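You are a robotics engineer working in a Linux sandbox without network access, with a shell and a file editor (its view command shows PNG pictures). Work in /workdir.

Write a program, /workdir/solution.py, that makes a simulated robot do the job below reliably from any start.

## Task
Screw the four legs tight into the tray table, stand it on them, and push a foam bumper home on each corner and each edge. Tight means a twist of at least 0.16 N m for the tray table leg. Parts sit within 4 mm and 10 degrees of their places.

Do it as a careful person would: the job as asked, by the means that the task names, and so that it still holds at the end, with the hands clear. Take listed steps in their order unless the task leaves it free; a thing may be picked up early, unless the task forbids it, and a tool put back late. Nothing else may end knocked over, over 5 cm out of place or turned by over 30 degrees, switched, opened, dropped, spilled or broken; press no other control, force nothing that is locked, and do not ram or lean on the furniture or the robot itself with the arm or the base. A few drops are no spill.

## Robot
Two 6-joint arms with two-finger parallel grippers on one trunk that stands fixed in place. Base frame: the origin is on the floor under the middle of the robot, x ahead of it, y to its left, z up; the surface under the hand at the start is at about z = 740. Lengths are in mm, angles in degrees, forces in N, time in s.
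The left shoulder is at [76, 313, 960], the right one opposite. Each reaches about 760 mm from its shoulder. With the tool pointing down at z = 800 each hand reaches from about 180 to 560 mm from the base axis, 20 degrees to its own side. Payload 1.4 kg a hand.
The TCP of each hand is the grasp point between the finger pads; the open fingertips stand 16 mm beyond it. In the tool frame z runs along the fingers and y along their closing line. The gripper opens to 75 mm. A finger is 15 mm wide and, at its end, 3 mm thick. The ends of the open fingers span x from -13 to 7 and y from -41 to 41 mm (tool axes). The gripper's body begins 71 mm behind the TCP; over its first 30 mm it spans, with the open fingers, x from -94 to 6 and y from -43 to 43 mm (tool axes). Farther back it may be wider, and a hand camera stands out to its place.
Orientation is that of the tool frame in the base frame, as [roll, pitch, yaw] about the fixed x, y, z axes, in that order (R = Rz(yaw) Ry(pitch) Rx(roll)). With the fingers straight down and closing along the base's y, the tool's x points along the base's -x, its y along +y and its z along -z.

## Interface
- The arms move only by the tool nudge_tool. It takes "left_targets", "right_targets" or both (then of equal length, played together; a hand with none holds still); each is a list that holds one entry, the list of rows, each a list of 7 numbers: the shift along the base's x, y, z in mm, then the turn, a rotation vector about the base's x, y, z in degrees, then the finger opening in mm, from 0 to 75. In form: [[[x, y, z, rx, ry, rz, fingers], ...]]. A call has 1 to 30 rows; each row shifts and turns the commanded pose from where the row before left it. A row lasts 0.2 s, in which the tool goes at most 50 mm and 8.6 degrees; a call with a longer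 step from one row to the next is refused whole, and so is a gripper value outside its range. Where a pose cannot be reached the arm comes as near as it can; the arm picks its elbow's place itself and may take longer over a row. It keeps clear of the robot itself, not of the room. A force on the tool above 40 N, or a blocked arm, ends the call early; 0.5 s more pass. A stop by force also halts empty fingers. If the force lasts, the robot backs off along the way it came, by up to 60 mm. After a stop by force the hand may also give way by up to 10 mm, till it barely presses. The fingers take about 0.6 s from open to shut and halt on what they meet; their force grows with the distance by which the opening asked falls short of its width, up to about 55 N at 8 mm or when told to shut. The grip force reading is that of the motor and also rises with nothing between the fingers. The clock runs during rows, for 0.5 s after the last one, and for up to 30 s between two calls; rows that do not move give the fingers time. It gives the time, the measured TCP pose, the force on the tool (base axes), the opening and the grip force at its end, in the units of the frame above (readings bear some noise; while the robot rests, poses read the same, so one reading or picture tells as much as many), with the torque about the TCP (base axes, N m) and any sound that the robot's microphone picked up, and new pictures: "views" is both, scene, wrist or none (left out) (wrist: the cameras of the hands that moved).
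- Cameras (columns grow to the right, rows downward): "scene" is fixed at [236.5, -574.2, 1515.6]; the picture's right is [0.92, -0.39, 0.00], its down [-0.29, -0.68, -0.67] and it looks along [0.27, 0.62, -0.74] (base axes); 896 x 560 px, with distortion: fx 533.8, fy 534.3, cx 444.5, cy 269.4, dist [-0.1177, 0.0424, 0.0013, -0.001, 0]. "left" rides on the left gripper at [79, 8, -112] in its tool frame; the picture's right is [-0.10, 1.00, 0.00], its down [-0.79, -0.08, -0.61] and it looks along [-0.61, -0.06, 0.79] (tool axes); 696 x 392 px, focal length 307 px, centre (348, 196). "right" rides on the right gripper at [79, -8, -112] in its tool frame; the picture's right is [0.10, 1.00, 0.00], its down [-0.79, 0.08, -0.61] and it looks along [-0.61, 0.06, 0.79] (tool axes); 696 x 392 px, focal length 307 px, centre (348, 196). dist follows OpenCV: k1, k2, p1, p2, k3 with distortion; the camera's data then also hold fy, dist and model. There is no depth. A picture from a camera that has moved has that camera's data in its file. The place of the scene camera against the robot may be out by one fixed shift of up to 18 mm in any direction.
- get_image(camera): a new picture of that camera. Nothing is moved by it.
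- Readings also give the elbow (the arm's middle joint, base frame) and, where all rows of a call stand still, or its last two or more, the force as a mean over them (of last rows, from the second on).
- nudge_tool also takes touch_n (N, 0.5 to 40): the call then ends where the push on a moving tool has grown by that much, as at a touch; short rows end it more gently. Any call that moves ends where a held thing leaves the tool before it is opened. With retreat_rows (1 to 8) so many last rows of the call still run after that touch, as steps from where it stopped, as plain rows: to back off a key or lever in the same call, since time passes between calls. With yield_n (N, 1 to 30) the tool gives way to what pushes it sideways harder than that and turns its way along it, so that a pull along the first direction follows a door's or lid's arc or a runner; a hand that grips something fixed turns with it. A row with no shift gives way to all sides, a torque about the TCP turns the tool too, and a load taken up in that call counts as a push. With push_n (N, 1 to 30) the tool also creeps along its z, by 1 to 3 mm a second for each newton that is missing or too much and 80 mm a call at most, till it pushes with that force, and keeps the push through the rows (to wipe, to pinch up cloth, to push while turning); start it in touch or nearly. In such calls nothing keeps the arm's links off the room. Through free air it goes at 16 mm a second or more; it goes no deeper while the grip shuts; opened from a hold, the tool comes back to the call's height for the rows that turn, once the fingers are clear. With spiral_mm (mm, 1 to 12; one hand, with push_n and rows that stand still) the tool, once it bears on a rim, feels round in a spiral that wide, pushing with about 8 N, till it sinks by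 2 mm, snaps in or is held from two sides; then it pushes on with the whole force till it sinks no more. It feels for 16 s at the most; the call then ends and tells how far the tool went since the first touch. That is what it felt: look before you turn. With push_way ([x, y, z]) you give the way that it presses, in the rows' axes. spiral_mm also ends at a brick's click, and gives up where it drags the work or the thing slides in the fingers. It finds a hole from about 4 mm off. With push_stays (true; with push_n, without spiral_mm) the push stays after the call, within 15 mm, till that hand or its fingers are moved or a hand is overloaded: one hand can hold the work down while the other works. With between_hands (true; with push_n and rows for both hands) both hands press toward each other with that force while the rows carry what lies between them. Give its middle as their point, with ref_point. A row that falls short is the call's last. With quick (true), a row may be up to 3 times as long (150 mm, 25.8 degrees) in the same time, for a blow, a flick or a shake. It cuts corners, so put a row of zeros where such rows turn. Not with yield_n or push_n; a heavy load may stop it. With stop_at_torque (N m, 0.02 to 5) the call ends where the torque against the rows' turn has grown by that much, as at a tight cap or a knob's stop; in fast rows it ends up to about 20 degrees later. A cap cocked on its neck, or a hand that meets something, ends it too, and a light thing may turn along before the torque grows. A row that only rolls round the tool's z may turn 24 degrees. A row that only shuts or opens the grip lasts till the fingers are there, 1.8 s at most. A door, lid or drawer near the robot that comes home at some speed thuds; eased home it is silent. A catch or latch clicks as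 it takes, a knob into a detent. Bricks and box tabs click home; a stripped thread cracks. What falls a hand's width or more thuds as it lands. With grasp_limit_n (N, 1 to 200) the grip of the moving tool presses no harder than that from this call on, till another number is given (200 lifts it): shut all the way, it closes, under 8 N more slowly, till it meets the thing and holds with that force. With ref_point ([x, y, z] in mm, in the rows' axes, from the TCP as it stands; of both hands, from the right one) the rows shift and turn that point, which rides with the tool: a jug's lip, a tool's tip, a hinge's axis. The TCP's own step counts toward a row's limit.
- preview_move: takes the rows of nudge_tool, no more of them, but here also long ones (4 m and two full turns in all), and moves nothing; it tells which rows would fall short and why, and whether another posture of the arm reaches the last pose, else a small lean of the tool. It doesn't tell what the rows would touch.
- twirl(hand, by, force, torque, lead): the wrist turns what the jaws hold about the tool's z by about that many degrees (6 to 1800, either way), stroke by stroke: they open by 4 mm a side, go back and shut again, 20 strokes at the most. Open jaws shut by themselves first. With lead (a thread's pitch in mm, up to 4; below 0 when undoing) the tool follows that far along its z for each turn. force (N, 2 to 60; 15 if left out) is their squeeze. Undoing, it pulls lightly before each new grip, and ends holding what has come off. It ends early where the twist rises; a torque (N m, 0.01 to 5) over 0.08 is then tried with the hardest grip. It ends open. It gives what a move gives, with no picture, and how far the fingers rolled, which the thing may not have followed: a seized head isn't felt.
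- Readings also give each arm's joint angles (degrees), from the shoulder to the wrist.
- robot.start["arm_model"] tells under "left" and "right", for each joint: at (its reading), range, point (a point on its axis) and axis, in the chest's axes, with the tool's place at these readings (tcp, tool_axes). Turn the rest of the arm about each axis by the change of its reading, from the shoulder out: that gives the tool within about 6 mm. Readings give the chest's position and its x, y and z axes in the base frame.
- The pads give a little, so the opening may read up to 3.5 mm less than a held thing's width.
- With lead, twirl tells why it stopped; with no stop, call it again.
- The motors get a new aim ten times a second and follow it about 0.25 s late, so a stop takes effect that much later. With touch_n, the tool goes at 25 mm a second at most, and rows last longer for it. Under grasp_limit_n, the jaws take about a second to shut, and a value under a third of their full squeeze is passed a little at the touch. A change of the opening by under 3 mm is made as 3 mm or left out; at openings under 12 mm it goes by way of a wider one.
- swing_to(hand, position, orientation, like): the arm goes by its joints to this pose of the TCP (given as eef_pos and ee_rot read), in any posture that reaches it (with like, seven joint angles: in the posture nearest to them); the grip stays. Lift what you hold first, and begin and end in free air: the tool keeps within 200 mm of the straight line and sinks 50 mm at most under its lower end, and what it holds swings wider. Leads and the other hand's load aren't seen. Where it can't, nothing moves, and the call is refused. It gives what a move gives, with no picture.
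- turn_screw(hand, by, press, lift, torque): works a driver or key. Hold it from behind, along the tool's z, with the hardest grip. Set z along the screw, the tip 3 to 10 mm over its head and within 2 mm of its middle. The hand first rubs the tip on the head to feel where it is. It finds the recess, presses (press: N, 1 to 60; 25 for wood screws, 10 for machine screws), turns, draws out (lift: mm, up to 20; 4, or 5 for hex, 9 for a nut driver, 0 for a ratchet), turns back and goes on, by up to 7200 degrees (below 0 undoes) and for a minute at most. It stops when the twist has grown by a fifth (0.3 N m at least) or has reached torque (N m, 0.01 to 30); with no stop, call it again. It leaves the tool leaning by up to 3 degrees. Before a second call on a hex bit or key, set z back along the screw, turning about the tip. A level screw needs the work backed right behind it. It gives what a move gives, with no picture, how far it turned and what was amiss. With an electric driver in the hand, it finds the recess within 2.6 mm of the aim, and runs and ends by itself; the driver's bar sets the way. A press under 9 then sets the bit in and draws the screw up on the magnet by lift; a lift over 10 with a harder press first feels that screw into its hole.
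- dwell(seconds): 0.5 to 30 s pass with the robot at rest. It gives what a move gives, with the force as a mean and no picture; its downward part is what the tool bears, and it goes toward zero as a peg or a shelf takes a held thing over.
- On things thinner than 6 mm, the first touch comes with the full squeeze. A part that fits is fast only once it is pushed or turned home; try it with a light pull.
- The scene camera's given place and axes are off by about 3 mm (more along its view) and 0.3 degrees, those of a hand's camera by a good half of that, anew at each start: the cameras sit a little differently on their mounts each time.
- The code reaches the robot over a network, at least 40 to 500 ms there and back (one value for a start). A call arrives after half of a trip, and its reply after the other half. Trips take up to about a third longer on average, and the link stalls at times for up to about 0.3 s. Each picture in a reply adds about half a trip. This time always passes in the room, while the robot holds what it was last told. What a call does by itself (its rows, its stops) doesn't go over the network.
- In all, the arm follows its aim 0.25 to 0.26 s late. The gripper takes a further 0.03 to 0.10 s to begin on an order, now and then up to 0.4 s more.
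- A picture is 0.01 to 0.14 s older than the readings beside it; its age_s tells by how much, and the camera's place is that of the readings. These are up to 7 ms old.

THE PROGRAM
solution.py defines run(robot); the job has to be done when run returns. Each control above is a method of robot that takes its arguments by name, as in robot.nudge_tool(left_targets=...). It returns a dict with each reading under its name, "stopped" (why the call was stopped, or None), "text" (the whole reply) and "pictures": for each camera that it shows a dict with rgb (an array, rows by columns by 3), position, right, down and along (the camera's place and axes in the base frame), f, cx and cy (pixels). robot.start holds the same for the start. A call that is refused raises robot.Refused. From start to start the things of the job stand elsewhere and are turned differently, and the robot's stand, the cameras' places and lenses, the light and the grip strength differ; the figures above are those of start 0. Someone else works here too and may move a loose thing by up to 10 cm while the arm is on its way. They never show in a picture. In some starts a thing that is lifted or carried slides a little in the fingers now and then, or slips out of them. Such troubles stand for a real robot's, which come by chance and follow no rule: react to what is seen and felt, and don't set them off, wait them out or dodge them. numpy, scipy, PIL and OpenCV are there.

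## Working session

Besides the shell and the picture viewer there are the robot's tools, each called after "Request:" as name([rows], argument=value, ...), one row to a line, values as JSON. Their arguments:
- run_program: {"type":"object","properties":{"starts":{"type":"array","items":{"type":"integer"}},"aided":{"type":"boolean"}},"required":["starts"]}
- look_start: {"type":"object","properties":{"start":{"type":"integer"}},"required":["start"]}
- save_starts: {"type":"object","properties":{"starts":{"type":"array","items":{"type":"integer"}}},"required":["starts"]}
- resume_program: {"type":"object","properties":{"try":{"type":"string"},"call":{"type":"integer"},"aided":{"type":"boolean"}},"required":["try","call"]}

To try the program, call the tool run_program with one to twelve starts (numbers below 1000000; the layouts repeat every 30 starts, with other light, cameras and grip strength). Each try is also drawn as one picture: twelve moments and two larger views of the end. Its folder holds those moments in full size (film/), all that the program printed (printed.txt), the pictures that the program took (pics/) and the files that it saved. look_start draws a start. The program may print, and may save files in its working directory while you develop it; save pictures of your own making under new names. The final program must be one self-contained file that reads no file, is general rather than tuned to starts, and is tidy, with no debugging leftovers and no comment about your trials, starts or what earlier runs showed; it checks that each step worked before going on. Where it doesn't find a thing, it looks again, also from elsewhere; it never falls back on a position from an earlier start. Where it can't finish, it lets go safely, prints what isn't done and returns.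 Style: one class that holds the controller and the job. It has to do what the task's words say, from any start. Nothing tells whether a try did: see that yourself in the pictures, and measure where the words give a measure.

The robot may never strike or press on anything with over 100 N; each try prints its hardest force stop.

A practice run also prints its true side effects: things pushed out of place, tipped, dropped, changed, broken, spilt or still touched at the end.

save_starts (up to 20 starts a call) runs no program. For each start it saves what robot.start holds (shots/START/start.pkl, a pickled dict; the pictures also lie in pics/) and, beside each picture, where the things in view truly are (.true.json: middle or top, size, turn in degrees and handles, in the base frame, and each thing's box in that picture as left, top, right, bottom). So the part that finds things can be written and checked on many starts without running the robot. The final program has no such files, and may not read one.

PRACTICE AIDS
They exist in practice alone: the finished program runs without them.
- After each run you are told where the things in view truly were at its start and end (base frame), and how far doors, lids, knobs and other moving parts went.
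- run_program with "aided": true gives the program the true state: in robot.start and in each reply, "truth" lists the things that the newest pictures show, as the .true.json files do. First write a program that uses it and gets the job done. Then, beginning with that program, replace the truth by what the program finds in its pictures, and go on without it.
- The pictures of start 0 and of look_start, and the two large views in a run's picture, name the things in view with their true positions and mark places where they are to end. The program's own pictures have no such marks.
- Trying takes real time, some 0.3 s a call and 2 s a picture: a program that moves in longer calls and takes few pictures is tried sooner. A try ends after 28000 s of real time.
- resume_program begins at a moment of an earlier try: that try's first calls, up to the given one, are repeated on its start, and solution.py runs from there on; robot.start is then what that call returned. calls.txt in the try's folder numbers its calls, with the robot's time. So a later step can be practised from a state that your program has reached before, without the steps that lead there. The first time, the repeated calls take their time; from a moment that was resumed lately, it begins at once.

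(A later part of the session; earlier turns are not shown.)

```bash
cd /workdir; cat src/b_pictures.py
```

```text
# ------------------------------------------------------------------------------------- pictures

# What the right camera sees of its own gripper, shut and open; the left one sees the mirror image.
GRIPPER_OUTLINES = (
    ([[347, 154], [352, 154], [352, 180], [350, 300], [472, 305], [480, 320], [492, 348],
      [480, 392], [275, 392], [258, 320], [272, 266], [334, 187]],
     [[263, 147], [270, 149], [270, 176], [252, 293], [335, 299], [341, 310], [340, 338],
      [330, 392], [160, 388], [102, 310], [143, 251], [237, 179]]),
    ([[347, 154], [348, 180], [348, 340], [400, 381], [435, 298], [427, 273], [365, 189], [352, 154]],
     [[427, 161], [422, 180], [423, 340], [496, 383], [566, 305], [548, 280], [458, 198], [432, 161]]),
    ([[182, 329], [484, 344], [499, 392], [165, 392], [167, 367]],) * 2)


# For the colour that is expected (rows) and the colour that is seen (columns): whether an outline
# can be told between them, and how much it speaks for a thing being there.
BORDERS = np.array([[0, 0, 0, 0, 0, 0, 0],
                    [1, 0, 0, 0, 0, 0, 0],
                    [1, 1, 0, 1, 1, 1, 0],
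                    [1, 1, 1, 0, 1, 1, 0],
                    [1, 1, 1, 1, 0, 1, 0],
                    [1, 1, 1, 1, 1, 0, 0]], bool)
WORTH = np.array([[0, 0, 0, 0, 0, 0, 0],
                  [-1.5, 1, 0.3, 0.3, 0.3, 0, 0],
                  [-1.5, -1.5, 1, -1.5, -0.3, -0.3, 0],
                  [-1.5, -1.5, 0, 1, 0.3, 0, 0],
                  [-1.5, -1.5, -0.3, -0.6, 1, -0.2, 0],
                  [-1.5, -1.5, -0.3, -1.5, -0.2, 1, 0]])


def chroma(rgb):
    """The logarithms of red and of blue over green, and the brightness."""
    smooth = cv2.GaussianBlur(rgb.astype(np.float32), (0, 0), 1.0) + 4
    return np.log(smooth[..., ::2] / smooth[..., 1:2]), smooth[..., 1]


def board_colour(rgb):
    """The chroma and brightness of the work board: the bluest of the large areas in view."""
    tint, green = chroma(rgb)
    counts = np.histogram2d(*tint[green > 30].T, bins=120, range=((-0.6, 0.6),) * 2)[0]
    counts = ndimage.gaussian_filter(counts, 1.2)
    tops = (counts == ndimage.maximum_filter(counts, 5)) & (counts > 0.05 * counts.max())
    peaks = np.argwhere(tops) * 0.01 - 0.595
    peak = peaks[np.argmax(2 * peaks[:, 1] - peaks[:, 0])]
    return peak, np.median(green[length(tint - peak) < 0.04])


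def classify(rgb, reference):
    tint, green = chroma(rgb)
    red, blue = np.moveaxis(tint - reference[0], -1, 0)
    colours = np.full(red.shape, PLAIN, np.uint8)
    colours[(green < 0.9 * reference[1]) & (blue > -0.2) | (green < 0.3 * reference[1])] = DARK
    colours[(blue - red > -0.1) & (red < 0.05) & (red > -0.12)] = BLUE
    colours[(red < -0.15) & (blue < -0.08)] = FOAM
    wooden = (red - blue > 0.62) & (red > 0.11)
    colours[wooden] = WOOD
    colours[wooden & (red > 0.357) & (red > 0.15 - 0.33 * blue)] = LEG_WOOD
    return colours


def gripper_mask(hand, width, size):
    mask = np.zeros(size, np.uint8)
    for shut, wide in GRIPPER_OUTLINES:
        outline = np.array(shut) + np.subtract(wide, shut) * width / 75
        if hand == "left":
            outline[:, 0] = size[1] - 1 - outline[:, 0]
        cv2.fillPoly(mask, [outline.round().astype(np.int32)], 1)
    return cv2.dilate(mask, np.ones((13, 13), np.uint8)) > 0


def project(view, camera, points):
    local = carry(inverse(camera), points)
    return view.focal * local[..., :2] / np.maximum(local[..., 2:], 1) + view.centre


def rays(view, camera, pixels):
    return np.c_[(pixels - view.centre) / view.focal, np.ones(len(pixels))] @ camera[:3, :3].T


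def sample(image, pixels, smooth=True, border=0):
    """The image's values at any array of pixel positions."""
    flat = np.clip(pixels, -9, 9999).reshape(-1, 2).astype(np.float32)
    padded = np.concatenate([flat, np.zeros((-len(flat) % 1024 + 1024, 2), np.float32)])
    values = cv2.remap(image, padded.reshape(-1, 1024, 2), None,
                       cv2.INTER_LINEAR if smooth else cv2.INTER_NEAREST, borderValue=border)
    return values.reshape(len(padded), -1)[:len(flat)].reshape(pixels.shape[:-1] + image.shape[2:])


def colours_at(view, pixels):
    return sample(view.colours, pixels, smooth=False, border=HIDDEN)


def find_edges(view, pixels, normals, colours, beyond, reach):
    """How far along each normal its colour really ends, and whether such an end was found."""
    span = int(reach.max()) + 4
    steps = np.arange(-span, span + 1.0)
    seen = colours_at(view, pixels[:, None] + normals[:, None] * steps[:, None])
    any_wood = np.isin(colours, (WOOD, LEG_WOOD)) & ~np.isin(beyond, (WOOD, LEG_WOOD))
    seen = np.where(any_wood[:, None] & np.isin(seen, (WOOD, LEG_WOOD)), colours[:, None], seen)
    inside = (seen == colours[:, None]).astype(float)
    outside = BORDERS[colours[:, None], seen]
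    end = len(steps) - 4
    score = sum(inside[:, 4 - k:end - k] + outside[:, 4 + k:end + k] for k in (1, 2, 3)) / 6
    away = np.abs(steps[4:-4]) / reach[:, None]
    score[away > 1] = 0
    best = np.argmax(score - 0.15 * away, 1)
    found = score[np.arange(len(best)), best] > 0.8
    distance = steps[4:-4][best]
    for _ in range(2):
        across = distance[:, None] + np.arange(-3, 3.1, 0.5)
        shades = sample(view.shades, pixels[:, None] + normals[:, None] * across[..., None])
        beyond = shades[:, -2:].mean(1, keepdims=True)
        contrast = shades[:, :2].mean(1, keepdims=True) - beyond
        share = ((shades - beyond) * contrast).sum(2) / ((contrast ** 2).sum(2) + 1e-6)
        distance = distance + np.clip(share, 0, 1)[:, 2:-2].sum(1) / 2 - 2.25
    return distance + EDGE_BIAS[colours], found


def is_murky(view, pixels, normals, colours, beyond):
    """Where an edge may be there and yet not show: in deep shade, or between two woods."""
    inside, outside = (colours_at(view, pixels + side * normals) for side in (-3, 3))
    is_wood = [np.isin(colour, (WOOD, LEG_WOOD)) for colour in (colours, inside, beyond, outside)]
    could_be = (inside == colours) | (inside == DARK) | is_wood[0] & is_wood[1]
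    return could_be & ((outside == DARK) | is_wood[0] & is_wood[2] & is_wood[3])


def entry_depth(piece, origin, directions):
    """How far along each ray it enters a convex piece; infinite where it misses."""
    depth = np.full(len(directions), np.inf)
    near = length(np.cross(unit(directions), piece.middle - origin)) < piece.radius
    if near.any():
        slope = directions[near] @ piece.planes[:, :3].T + 1e-12
        meets = -(piece.planes[:, :3] @ origin + piece.planes[:, 3]) / slope
        enter = np.where(slope < 0, meets, 0).max(1)
        depth[near] = np.where(enter < np.where(slope > 0, meets, np.inf).min(1), enter, np.inf)
    return depth


def silhouette(view, camera, shape, pose):
    """The points of a thing's outline: local place, image normal, colour, length in pixels."""
    samples, eye = shape.samples, inverse(pose) @ camera
    sight = eye[:3, 3] - samples[:, 0]
    facing = np.einsum("nkj,nj->nk", samples[:, 2:4], sight) > 0
    keep = (facing[:, 0] != facing[:, 1]) & (sight @ eye[:3, 2] < -25)
    points, along, outward = samples[keep, 0], samples[keep, 1], samples[keep, 4]
    colours = shape.colours[keep]
    pixels = project(view, eye, points)
    tangent = (project(view, eye, points + 0.01 * along) - pixels) * 100
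    normals = unit(tangent[:, ::-1] * [1, -1])
    normals *= np.sign(((project(view, eye, points + 0.01 * outward) - pixels) * normals).sum(1))[:, None]
    keep = ((colours_at(view, pixels + 3 * normals) != HIDDEN)
            & (colours_at(view, pixels - 3 * normals) != HIDDEN))
    return points[keep], normals[keep], colours[keep], np.minimum(length(tangent[keep]), 8)


def agreement(normals, spans, matched):
    """An outline's length in pixels, its matched share, and that share in the worst direction."""
    angle = np.arange(8) * np.pi / 8
    weights = spans[:, None] * (normals @ [np.cos(angle), np.sin(angle)]) ** 2
    return SimpleNamespace(pixels=spans.sum(), share=spans @ matched / spans.sum(),
                           worst=((matched @ weights + 6) / (weights.sum(0) + 6)).min())


def seeds(views, kind, height):
    """Spots over the desk where the views show a kind's main colour."""
    if kind.spacing > 24:
        spots = np.stack(grid(np.arange(280, 1000, 20), np.arange(-300, 400, 20)), -1)
        return np.c_[spots, np.full(len(spots), height)]
    cells = [np.zeros((0, 2))]
    for view in views:
        solid_colour = ndimage.binary_erosion(view.colours == kind.colours[0], iterations=2)
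        pixels = np.argwhere(solid_colour[::3, ::3])[:, ::-1] * 3.0
        directions, origin = rays(view, view.camera, pixels), view.camera[:3, 3]
        directions = directions[directions[:, 2] < -0.1]
        spots = (origin + directions * (height - origin[2]) / directions[:, 2:])[:, :2]
        cells.append(np.round(spots[(np.abs(spots - [560, 50]) < [440, 720]).all(1)] / kind.spacing))
    spots = np.unique(np.concatenate(cells), axis=0) * kind.spacing
    return np.c_[spots, np.full(len(spots), height)]


def match(views, kind, poses, strictness=1.0, every=1):
    """For each pose, how much the views speak for a thing of this kind there, and how much shows."""
    points, expected = carry(poses, kind.probes[:len(kind.probes) // every]), kind.probe_colours
    table = np.where(WORTH < 0, WORTH * strictness, WORTH).astype(np.float32)
    worth = count = 0
    for view in views:
        local = carry(inverse(view.camera), points.reshape(-1, 3)).reshape(points.shape).astype(np.float32)
        pixels = view.focal * local[..., :2] / np.maximum(local[..., 2:], 1) + view.centre.astype(np.float32)
        seen = colours_at(view, pixels)
        seen[(sample(view.depths, pixels / 4 - 0.375, smooth=False) < local[..., 2] - 8)
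             | (local[..., 2] < 20)] = HIDDEN
        worth = worth + table[expected[:seen.shape[-1]], seen].mean(-1)
        count = count + (seen != HIDDEN).mean(-1)
    return worth, count


def distinct(poses, scores, count, apart, is_round):
    """The indices of the best poses, with those left out that lie near a better one."""
    marks = np.concatenate([poses[:, :3, 3], 40 * poses[:, :3, 2 if is_round else 1]], -1)
    chosen, scores = [], scores.copy()
    while len(chosen) < count and np.isfinite(scores.max()):
        chosen.append(np.argmax(scores))
        scores[np.abs(marks - marks[chosen[-1]]).max(1) < apart] = -np.inf
    return chosen


def best_matches(views, kind, starts, spread, random):
    """Refines the most promising of the starting poses; gives a few of them with their scores."""
    def merit(poses, strictness, every=1):
        worth, shown = match(views, kind, poses, strictness, every)
        return worth / (shown + (1.5 if kind.spacing < 20 else 20))

    poses, is_round = starts, kind is SHAPES["leg"]
    scores = np.concatenate([merit(part, 0.4, 2) for part in np.array_split(starts, len(starts) // 3000 + 1)])
    for share, keep, count, strictness in ((1, 60, 30, 0.5), (1, 30, 50, 0.8), (0.7, 16, 70, 1),
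                                           (0.5, 8, 90, 1), (0.3, 6, 90, 1), (0.15, 4, 90, 1)):
        tries = np.repeat(poses[distinct(poses, scores, keep, 1.5 * kind.spacing, is_round), None], count, 1)
        steps = random.normal(size=tries.shape[:2] + (6,)) * spread * share
        steps[:, 0] = 0
        turns = Rotation.from_rotvec(steps[..., 3:].reshape(-1, 3), degrees=True).as_matrix()
        tries[..., :3, :3] = turns.reshape(-1, count, 3, 3) @ tries[..., :3, :3]
        tries[..., :3, 3] += steps[..., :3]
        scores = merit(tries, strictness)
        poses, scores = tries[np.arange(len(tries)), scores.argmax(1)], scores.max(1)
    chosen = distinct(poses, scores, 3, kind.spacing, is_round)
    poses = poses[[i for i in chosen if scores[i] > 0.7 * scores.max()]]
    worth, shown = match(views, kind, poses)
    return poses, worth / (shown + 0.4)


def slot_shadow(views, pose, half):
    """How much the views speak for an edge bumper's slot being where this pose has it.

    Across a slot the light dips and rises again on the farther lip; across a back it only fades.
    """
    votes, weights = [0], [0.3]
    for view in views:
        eye = carry(inverse(pose), view.camera[None, :3, 3])[0] - [0, FOAM_LIP - 5, 0]
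        across = np.cross(X, unit(eye * [0, 1, 1])) * np.sign(eye[2])
        lip = 11 * abs(across[2])
        offsets = np.r_[np.linspace(lip - 6, 3.5 - lip, 6), -lip - np.arange(3)]
        points = carry(pose, block(np.linspace(-0.85, 0.85, 15) * half, [FOAM_LIP - 5], [0]))[:, None]
        points = points + np.outer(offsets, pose[:3, :3] @ across)
        pixels, depths = project(view, view.camera, points), (points - view.camera[:3, 3]) @ view.camera[:3, 2]
        colours = colours_at(view, pixels)
        seen = ((colours != HIDDEN) & (sample(view.depths, (pixels - 1.5) / 4, smooth=False) > depths - 12)).all(1)
        if seen.sum() > 4 and eye[1] > 0.4 * length(eye[1:]):
            light = np.median(np.log(sample(view.light, pixels[seen]) + 4), 0)
            is_lip = np.isin(colours[seen, 6:], (FOAM, DARK)).mean() > 0.5
            votes.append(np.clip(4 * (light[6:].mean() - light[:6].min()), -1, is_lip))
            weights.append(min(300 / length(eye), 1) ** 3)
    return np.average(votes, weights=weights)


def slot_turned_right(views, pose, half):
    """An edge bumper's outline hardly tells where its slot is, but the shadow does."""
    middle = shift(0, (FOAM_LIP - FOAM_BACK) / 2, 0)
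    poses = pose @ middle @ spin(0, [0, 180, 90, 270]) @ inverse(middle)
    return max(poses, key=lambda turned: slot_shadow(views, turned, half) - 0.3 * abs(turned[2, 1]))
```

Request:
save_starts(starts=[47,100,101,102,103,104,105,106,107,108,109,110,111,112,113,114,115,116,117,118])

```text
shots/47: start.pkl, pics/000_scene.true.json, pics/000_right.true.json, pics/000_left.true.json
shots/100: start.pkl, pics/000_scene.true.json, pics/000_right.true.json, pics/000_left.true.json
shots/101: start.pkl, pics/000_scene.true.json, pics/000_right.true.json, pics/000_left.true.json
shots/102: start.pkl, pics/000_scene.true.json, pics/000_right.true.json, pics/000_left.true.json
shots/103: start.pkl, pics/000_scene.true.json, pics/000_right.true.json, pics/000_left.true.json
shots/104: start.pkl, pics/000_scene.true.json, pics/000_right.true.json, pics/000_left.true.json
shots/105: start.pkl, pics/000_scene.true.json, pics/000_right.true.json, pics/000_left.true.json
shots/106: start.pkl, pics/000_scene.true.json, pics/000_right.true.json, pics/000_left.true.json
shots/107: start.pkl, pics/000_scene.true.json, pics/000_right.true.json, pics/000_left.true.json
shots/108: start.pkl, pics/000_scene.true.json, pics/000_right.true.json, pics/000_left.true.json
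shots/109: start.pkl, pics/000_scene.true.json, pics/000_right.true.json, pics/000_left.true.json
shots/110: start.pkl, pics/000_scene.true.json, pics/000_right.true.json, pics/000_left.true.json
shots/111: start.pkl, pics/000_scene.true.json, pics/000_right.true.json, pics/000_left.true.json
shots/112: start.pkl, pics/000_scene.true.json, pics/000_right.true.json, pics/000_left.true.json
shots/113: start.pkl, pics/000_scene.true.json, pics/000_right.true.json, pics/000_left.true.json
shots/114: start.pkl, pics/000_scene.true.json, pics/000_right.true.json, pics/000_left.true.json
shots/115: start.pkl, pics/000_scene.true.json, pics/000_right.true.json, pics/000_left.true.json
shots/116: start.pkl, pics/000_scene.true.json, pics/000_right.true.json, pics/000_left.true.json
shots/117: start.pkl, pics/000_scene.true.json, pics/000_right.true.json, pics/000_left.true.json
shots/118: start.pkl, pics/000_scene.true.json, pics/000_right.true.json, pics/000_left.true.json
```

```bash
cd /workdir; cat src/e_motion.py
```

```text
    # ------------------------------------------------------------------------------------ moving

    def read(self, reply):
        self.heard.update(sound for sound in ("snap", "pop") if sound in reply["text"].partition("heard:")[2])
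        for hand, arm in self.arms.items():
            joints, finer = from_readings(hand, reply[hand + "_joint angles"]), solve(hand, read_pose(reply, hand))
            joints = finer if np.abs(finer - joints).max() < 0.4 else joints
            arm.width = reply[hand + "_grip_width"]
            if np.abs(joints - arm.joints).max() + np.abs(arm.command - joints - arm.lag).max() > 0.02:
                self.set_joints(hand, joints, arm.command - joints)

    def take_over(self, hand):
        """Commands the arm to where it is: a stop, or many rows, leave its command unknown."""
        arm = self.arms[hand]
        arm.command = arm.aim = np.clip(arm.joints, LOWEST, HIGHEST)
        arm.load, arm.way, arm.lag, arm.placed = np.zeros(6), np.zeros(6), np.zeros(6), None
        arm.rows = 0
        pose = tool(hand, arm.command)
        angles = Rotation.from_matrix(pose[:3, :3]).as_euler("xyz", degrees=True)
        try:
            self.read(self.robot.swing_to(hand=hand, position=pose[:3, 3].tolist(),
                                          orientation=angles.tolist(),
                                          like=to_readings(hand, arm.command)))
        except self.robot.Refused:
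            pass

    def friction(self, hand, joints):
        """How far each joint's command has to lead for it to move."""
        return self.arms[hand].friction + LOADED_FRICTION * np.abs(own_weight(chain(hand, joints)))

    def rows_for(self, tracks, hold, stretch=1):
        """Turns tracks of aims and loads into rows that make up for friction and the slow wrist."""
        commands = {}
        for hand, track in tracks.items():
            arm = self.arms[hand]
            track = np.concatenate([track, track[-1:].repeat(hold, 0)])
            steps = np.diff(track, axis=0)[:, :6]
            lead = np.concatenate([(steps[:-1] + steps[1:]) / 2, np.zeros((1, 6))]) * LEAD_ROWS
            commands[hand] = [arm.command]
            for point, step, ahead, friction in zip(track[1:], steps, lead, self.friction(hand, track[1:, :6])):
                arm.way = np.where(np.abs(step) > 0.01, np.sign(step), arm.way)
                commands[hand].append(np.clip(
                    point[:6] + point[6:] + ahead + arm.bias + arm.way * friction, LOWEST, HIGHEST))
            arm.rows += len(steps)
            arm.aim, arm.load, arm.command = track[-1, :6], track[-1, 6:], commands[hand][-1]
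        for _ in range(6):
            poses = {hand: tool(hand, np.array(joints)) for hand, joints in commands.items()}
            rows = {hand: difference(pose[1:], pose[:-1]) for hand, pose in poses.items()}
            too_long = np.any([(length(row[:, :3]) > 49 * stretch) | (length(row[:, 3:]) > 8.5 * stretch)
                               for row in rows.values()], 0)
            if not too_long.any():
                break
            for joints in commands.values():
                for i in np.flatnonzero(too_long)[::-1]:
                    joints.insert(i + 1, (joints[i] + joints[i + 1]) / 2)
        return {hand: np.c_[row, np.full(len(row), self.arms[hand].opening)] for hand, row in rows.items()}

    def send(self, rows, **options):
        """Plays rows, and tells why they were cut short if they were; both arms are then taken over."""
        count = len(next(iter(rows.values())))
        for first in range(0, count, 30):
            targets = {hand + "_targets": [row[first:first + 30].tolist()] for hand, row in rows.items()}
            self.reply = self.robot.nudge_tool(**targets, **options)
            self.read(self.reply)
            trouble = self.reply["stopped"] or "out of reach" * ("out of reach" in self.reply["text"])
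            if not trouble and first + 30 >= count and any(self.is_astray(hand) for hand in rows):
                trouble = "the arm didn't follow"
            if trouble:
                for hand in HANDS if self.reply["stopped"] else rows:
                    self.take_over(hand)
                return trouble
        return None

    def is_astray(self, hand):
        arm = self.arms[hand]
        return not arm.load.any() and np.abs(arm.aim - arm.joints).max() > 12

    def drive(self, paths, pace=1.0, hold=1, loads=None, fingers=(None, None), at_once=False,
              least=1e-3, may_stop=False, **options):
        """Moves arms together through joint angles.

        Loads are command offsets that make forces; fingers are openings for before and after;
        least is the least number of rows for each step.  At once means in one call: an arm that
        ends a call under a heavy load counts as blocked.  A move that may stop tells why it did.
        """
        points = {}
        for hand, path in paths.items():
            arm, path = self.arms[hand], np.reshape(path, (-1, 6))
            load = np.broadcast_to(0 if loads is None else loads[hand], path.shape)
            start = np.r_[arm.joints if loads is None else arm.aim, arm.load]
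            points[hand] = np.vstack([start, np.c_[path, load]])
            arm.opening = arm.opening if fingers[0] is None else float(fingers[0])
        rows_needed = least
        for hand, track in points.items():
            poses = tool(hand, track[:, :6] + track[:, 6:])
            steps = difference(poses[1:], poses[:-1])
            rows_needed = np.maximum(rows_needed, np.max(
                [length(steps[:, :3]) / 38, length(steps[:, 3:]) / 6.5,
                 np.abs(np.diff(track, axis=0)).max(1) / 7], 0) / pace)
        clock = np.r_[0, np.cumsum(rows_needed)]
        if at_once:
            clock *= min(1, 22.9 / clock[-1])
        parts, is_quick = int(np.ceil(clock[-1] / 23)), bool(pace > 1.1)
        before = {hand: self.arms[hand].joints for hand in paths}
        for part in range(parts):
            count = int(np.ceil(clock[-1] / parts * 1.1 + min(clock[-1], 1.5) - 0.3)) or 1
            speeds = np.minimum(np.minimum(np.arange(count) + 1, count - np.arange(count)), 2.5)
            times = (part + np.r_[0, np.cumsum(speeds)] / speeds.sum()) * clock[-1] / parts
            tracks = {hand: np.transpose([np.interp(times, clock, column) for column in track.T])
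                      for hand, track in points.items()}
            rows = self.rows_for(tracks, hold if part == parts - 1 else 0, 3 if is_quick else 1)
            for hand in paths:
                if part == 0 and fingers[0] is not None:
                    rows[hand] = np.vstack([self.finger_row(hand, fingers[0]), rows[hand]])
                if part == parts - 1 and fingers[1] is not None:
                    rows[hand] = np.vstack([rows[hand], self.finger_row(hand, fingers[1])])
            stopped = self.send(rows, **options, **({"quick": True} if is_quick else {}))
            if stopped and may_stop:
                return stopped
            if stopped:
                raise RuntimeError(f"a move was stopped: {stopped}")
        if loads is None and hold >= 2 and fingers[1] is None:
            for hand in paths:
                self.learn_friction(hand, before[hand])
        return None

    def learn_friction(self, hand, before):
        arm = self.arms[hand]
        miss = (arm.aim - arm.joints) * (np.abs(arm.aim - before) > 1)
        if np.abs(miss).max() < 1.6:
            arm.lessons += 1
            miss *= max(1 / (arm.lessons + 5), 0.05)
            arm.bias = np.clip(arm.bias + miss, -0.8, 0.8)
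            arm.friction = np.clip(arm.friction + miss * arm.way, 0.4 * IDLE_FRICTION, 2 * IDLE_FRICTION)

    def settle(self, hand, pose, tolerances, tries=3):
        """Corrects the tool till it is within these tolerances of a pose; gives the share that it misses by."""
        arm = self.arms[hand]
        for attempt in range(tries + 1):
            miss = np.abs(difference(pose, self.place(hand)) / tolerances).max()
            if miss < 1 or attempt == tries:
                return miss
            step = self.joints_for(hand, pose, arm.lag) - arm.joints
            worth_it = np.abs(step) > np.array([0.2, 0.1, 0.1, 0.3, 0.3, 0.5])
            start = np.where(worth_it, arm.joints, arm.aim)
            trim = np.where(step * arm.way > 0, arm.load + arm.aim - start, arm.load * ~worth_it)
            self.send(self.rows_for({hand: np.c_[[start, start + worth_it * step], [trim, trim]]}, 2))

    def glide(self, hand, poses, pace=0.4, hold=2, **options):
        """Moves the tool straight to a pose, or through several."""
        if poses.ndim == 2:
            poses = straight(self.place(hand), poses, 4)
        return self.drive({hand: self.joint_path(hand, poses)}, pace, hold, **options)

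    def within_reach(self, hand, poses):
        """The poses, leaned about the fingers as far as it takes to keep the elbow and the wrist off their stops."""
        leans = np.arange(0, 20.0)[:, None]
        outward = shift(*poses[:, :3, 3].T) @ spin(2, heading(poses[:, :3, 3] - BASE[hand]))
        options = outward @ spin(1, -leans) @ inverse(outward) @ poses
        joints = solve(hand, inverse(self.footing(hand)) @ options)
        excess = np.maximum(STRETCHED - joints[..., 2], 0) + np.maximum(joints[..., 3] - CROOKED, 0)
        return options[np.argmin(excess + leans / 4, 0), np.arange(len(poses))]

    def joint_path(self, hand, poses, loads=0.0):
        """The readings along a way, with the backlash that each joint's direction brings."""
        arm, poses = self.arms[hand], self.within_reach(hand, poses)
        steps = np.diff(self.joints_for(hand, np.concatenate([[self.place(hand)], poses])), axis=0)
        ways = np.where(np.abs(steps) > 0.02, np.sign(steps), arm.way)
        return self.joints_for(hand, poses, ways * FRICTION + loads)

    def exert(self, moves, pace=0.4, hold=1, **options):
        """Moves tools together; moves gives each hand's poses, and the forces and moments to exert there."""
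        paths, loads = {}, {}
        for hand, (poses, forces, *moments) in moves.items():
            frames = chain(hand, self.joints_for(hand, self.within_reach(hand, poses)))
            twisting = sum((joint_axes(frames) * moment[..., None, :]).sum(-1) for moment in moments)
            loads[hand] = (torques(frames, frames[:, 6, :3, 3], forces) + twisting) / STIFFNESS
            paths[hand] = self.joint_path(hand, poses, loads[hand])
        return self.drive(paths, pace, hold, loads, **options)

    def relax(self, *hands):
        """Takes the strain out of arms that press on something."""
        for hand in hands:
            self.arms[hand].way = np.zeros(6)
        self.drive({hand: self.arms[hand].joints for hand in hands})

    def finger_row(self, hand, opening):
        self.arms[hand].opening = float(opening)
        return np.array([[0] * 6 + [opening]], float)

    def grip(self, hand, opening, **options):
        """Sets the fingers and gives the width that they come to."""
        self.send({hand: self.finger_row(hand, opening)}, **options)
        return self.arms[hand].width

    def pictures(self, *hands):
        self.send({hand: self.finger_row(hand, self.arms[hand].opening) for hand in hands}, views="wrist")
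        return [self.view_of(hand, self.reply["pictures"][hand]) for hand in hands]

    def look(self, hand):
        """Takes a picture and tells how well it bears out each thing."""
        return self.absorb(self.pictures(hand)[0])

    # ---------------------------------------------------------------------------------- planning

    def riders(self, name):
        """All things that move with this hand or thing."""
        return [rider for child, thing in self.things.items() if thing.parent == name
                for rider in [child] + self.riders(child)]

    def spheres_of(self, names, frame=None):
        """The spheres that cover these things, in the frame of a hand, a thing or the base."""
        return np.concatenate([np.zeros((0, 4))] + [
            placed_spheres(inverse(self.place(frame)) @ self.place(name),
                           SHAPES[self.things[name].kind].spheres) for name in names])

    def spheres_now(self, hand):
        return arm_spheres(self.arm_now(hand)[0], self.arms[hand].width)

    def gap_from(self, names, spheres):
        """The least distance of each set of spheres from these things."""
        flat, gaps = spheres.reshape(-1, 4), [np.full(spheres.shape[:-1], 99.0)]
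        low, high = (flat[:, :3] - flat[:, 3:]).min(0), (flat[:, :3] + flat[:, 3:]).max(0)
        for name in names:
            pose = self.place(name)
            for part in SHAPES[self.things[name].kind].solids:
                middle = (pose @ part.frame)[:3, 3]
                if length(middle - np.clip(middle, low, high)) < length(part.half) + 40:
                    gaps.append(gap_to(part, pose, spheres))
        return np.min(gaps, (0, -1))

    def floor(self, spheres):
        """The height of the board where a sphere is over it or next to it, and else that of the desk."""
        board = np.abs(spheres[..., :2] - self.place("board")[:2, 3])
        return np.where((board < BOARD_HALF + 3 + spheres[..., 3:]).all(-1), BOARD_TOP, DESK)

    def clearance(self, spheres, ignore=(), floor=True):
        """The least distance of each set of spheres from the things, the desk and the robot's stand."""
        gaps = [gap_to(part, np.eye(4), spheres) for part in ROBOT_SOLIDS]
        if floor:
            gaps.append(spheres[..., 2] - spheres[..., 3] - self.floor(spheres))
        if self.things["tray"].lost:
            top = self.spheres_of(self.table_parts())[:, 2].max() + 15
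            gaps.append(gap_to(solid((-280, 280), (-280, 280), (0, top), True),
                               shift(*self.place("tray")[:2, 3], 0), spheres))
        names = [name for name in self.things if name not in ignore]
        return np.minimum(np.min(gaps, (0, -1)), self.gap_from(names, spheres))

    def spheres_at(self, hand, joints, opening):
        spheres = arm_spheres(self.frames(hand, joints), opening)
        spheres[..., 3] += np.clip(spheres[..., 3] - 6, 0, 4)
        return spheres

    def spheres_taken(self, hand):
        """The room that an arm takes up, and where the robot itself believes it to be."""
        arm = self.arms[hand]
        return np.concatenate([self.spheres_now(hand)[SPARSE], arm_spheres(chain(hand, arm.command), arm.width)[SPARSE]])

    def arm_clearance(self, hand, joints, opening, ignore=(), other=True):
        """The clearance of an arm at these readings; what it holds isn't counted."""
        spheres = self.spheres_at(hand, joints, opening)
        gaps = np.minimum(self.clearance(spheres, list(ignore) + self.riders(hand)), gap_to_self(hand, joints) + 10)
        if other:
            gaps = np.minimum(gaps, between(spheres[..., SPARSE, :], self.spheres_taken(OTHER[hand])) - ARM_GAP + 10)
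        return gaps

    def way_clearance(self, hand, joints):
        """The clearance of an arm and of what it holds, at each of these readings."""
        arm, riders = self.arms[hand], self.riders(hand)
        gaps = self.arm_clearance(hand, joints, max(arm.width, arm.opening))
        if riders:
            spheres = placed_spheres(self.frames(hand, joints)[..., 6, :, :], self.spheres_of(riders, hand))
            gaps = np.minimum(gaps, self.clearance(spheres, riders))
            gaps = np.minimum(gaps, between(spheres, self.spheres_now(OTHER[hand])[SPARSE]) - 15)
        return gaps

    def route(self, hand, goal):
        """A path of joint angles to the goal that keeps clear of everything, or None."""
        start = self.arms[hand].joints
        ends = np.array([start, goal])
        end_gaps, poses = self.way_clearance(hand, ends), self.frames(hand, ends)[:, 6]

        def raised(end, height, back=0):
            shares = np.array([1, 0.75, 0.5])
            options = self.joints_for(hand, shift(0, 0, height * shares) @ poses[end] @ shift(0, 0, -back * shares))
            fine = slack(options) > -25
            return np.clip(options[np.argmax(fine)], LOWEST + 2, HIGHEST - 2) if fine.any() else ends[end]

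        detours = [[]] + [[raised(0, first), raised(1, second)] for first, second in
                          ((40, 40), (100, 40), (40, 100), (100, 100), (170, 170))]
        for count in range(120):
            lifts = self.random.uniform(-20, (140, 70), (2, 2)).clip(0)
            middle = (start + goal) / 2 + self.random.normal([0, -20, -10, 0, 0, 0], [15, 15, 15, 15, 15, 30])
            detours.append([raised(0, *lifts[0]), *[np.clip(middle, LOWEST + 5, HIGHEST - 5)] * (count % 2),
                            raised(1, *lifts[1])])
        best, least = None, -8
        for detour in detours:
            path = subdivided(np.array([start, *detour, goal]), 2.5)
            run = np.r_[0, np.cumsum(length(np.diff(tool(hand, path)[:, :3, 3], axis=0)))]
            needed = np.minimum(22, np.minimum(end_gaps[0] - 2 + run / 6, end_gaps[1] - 2 + (run[-1] - run) / 6))
            spare = (self.way_clearance(hand, path) - needed).min()
            if spare > least:
                best, least = path[1:], spare
            if spare >= 0:
                break
        return best

    def travel(self, hand, goal, hold=1, room=90):
        """Takes an arm to these joint angles, moving the other one out of the way if need be."""
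        other = OTHER[hand]
        may_move = not self.arms[other].held
        if self.arms[hand].rows > 150:
            self.take_over(hand)
        if may_move and between(self.spheres_at(hand, goal, 50), self.spheres_now(other)) < room:
            self.park(other)
        path = self.route(hand, goal)
        if path is None and may_move:
            self.park(other)
        self.follow(hand, self.way_out(hand, goal) if path is None else path, hold)

    def way_out(self, hand, goal):
        """A route to the goal; a hand that is hemmed in first backs off."""
        path = self.route(hand, goal)
        if path is None and self.way_clearance(hand, self.arms[hand].joints) < 22:
            self.back_off(hand)
            path = self.route(hand, goal)
        if path is None:
            raise RuntimeError(f"the {hand} arm has no free way")
        return path

    def follow(self, hand, path, hold):
        """Goes along a route, the slower the nearer it comes to something."""
        joints = np.vstack([self.arms[hand].joints, path])
        steps = length(np.diff(self.spheres_at(hand, joints, 0)[:, [0, 34, 46], :3], axis=0)).max(1)
        gaps = ndimage.minimum_filter1d(self.way_clearance(hand, joints), 3)[1:]
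        pace = 1.0 if self.arms[hand].held else 1.4
        self.drive({hand: path}, pace, hold, least=pace * steps / np.interp(gaps, (3, 12, 22), (12, 25, 80)) + 1e-3)

    def is_parked(self, hand):
        return np.abs(self.arms[hand].joints - PARKED * MIRROR[hand]).max() < 6

    def park(self, hand):
        if not self.is_parked(hand):
            self.follow(hand, self.way_out(hand, PARKED * MIRROR[hand]), 0)

    def rate(self, hand, poses):
        """The joint angles for sequences of poses, and how awkward each is: infinite if out of reach."""
        true = solve(hand, inverse(self.footing(hand)) @ poses)
        rough = true - self.arms[hand].errors[ZERO]
        room = slack(rough).min(-1)
        cost = (np.maximum(9 - room, 0) ** 2 / 20 + (np.abs(rough[..., 4]).max(-1) / 70) ** 4
                + (np.abs(rough[..., 5]).max(-1) / 130) ** 2
                + (np.maximum(STRETCHED + 24 - true[..., 2].min(-1), 0) / 12) ** 2
                + (np.maximum(true[..., 3].max(-1) - CROOKED + 8, 0) / 8) ** 2)
        return rough, np.where(room > 2.5, cost, np.inf)

    def feasible(self, hand, poses, costs, opening, ignore=(), margin=2.5, enough=40, carried=None):
        """The costs of sequences of poses, with awkwardness and closeness added; the cheapest only.

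        Carried gives things that move along, and their motion at each pose of the sequence.
        """
        costs, checked = costs + self.rate(hand, poses)[1], np.full(len(poses), np.inf)
        order = np.argsort(costs)[:min(3000, np.isfinite(costs).sum())]
        batch = max(20, 500 // poses.shape[1])
        for first in range(0, len(order), batch):
            chosen = order[first:first + batch]
            joints = self.joints_for(hand, poses[chosen])
            spheres = self.spheres_at(hand, joints, opening)
            gaps = self.clearance(spheres, [*ignore, *self.riders(hand), *(carried[0] if carried else ())])
            gaps = np.minimum(gaps, gap_to_self(hand, joints) - 7)
            if carried:
                gaps = np.minimum(gaps, self.gap_from(carried[0], placed_spheres(inverse(carried[1]), spheres)))
            gaps = gaps.min(-1)
            checked[chosen] = np.where(gaps > margin, costs[chosen] + 4 / np.maximum(gaps, 1), np.inf)
            if np.isfinite(checked).sum() >= enough:
                break
        return checked

    # ----------------------------------------------------------------------------------- finding

    def survey(self):
        """Looks over the desk from several sides, finds all things and calibrates the arms."""
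        for hand in HANDS:
            self.take_over(hand)
            self.arms[hand].opening = 0.0
        views = []
        for joints in SURVEY:
            self.drive({hand: joints * MIRROR[hand] for hand in HANDS}, hold=2)
            views += self.pictures(*HANDS)
        if not self.search("board", views):
            raise RuntimeError("the work board was not found")
        for name in PARTS[:1] + ["leaflet"] + PARTS[1:]:
            if not self.search(name, views):
                self.lose(name)
        self.revisit(views, [name for name in self.things if self.is_known(name)])
        self.views = views
```

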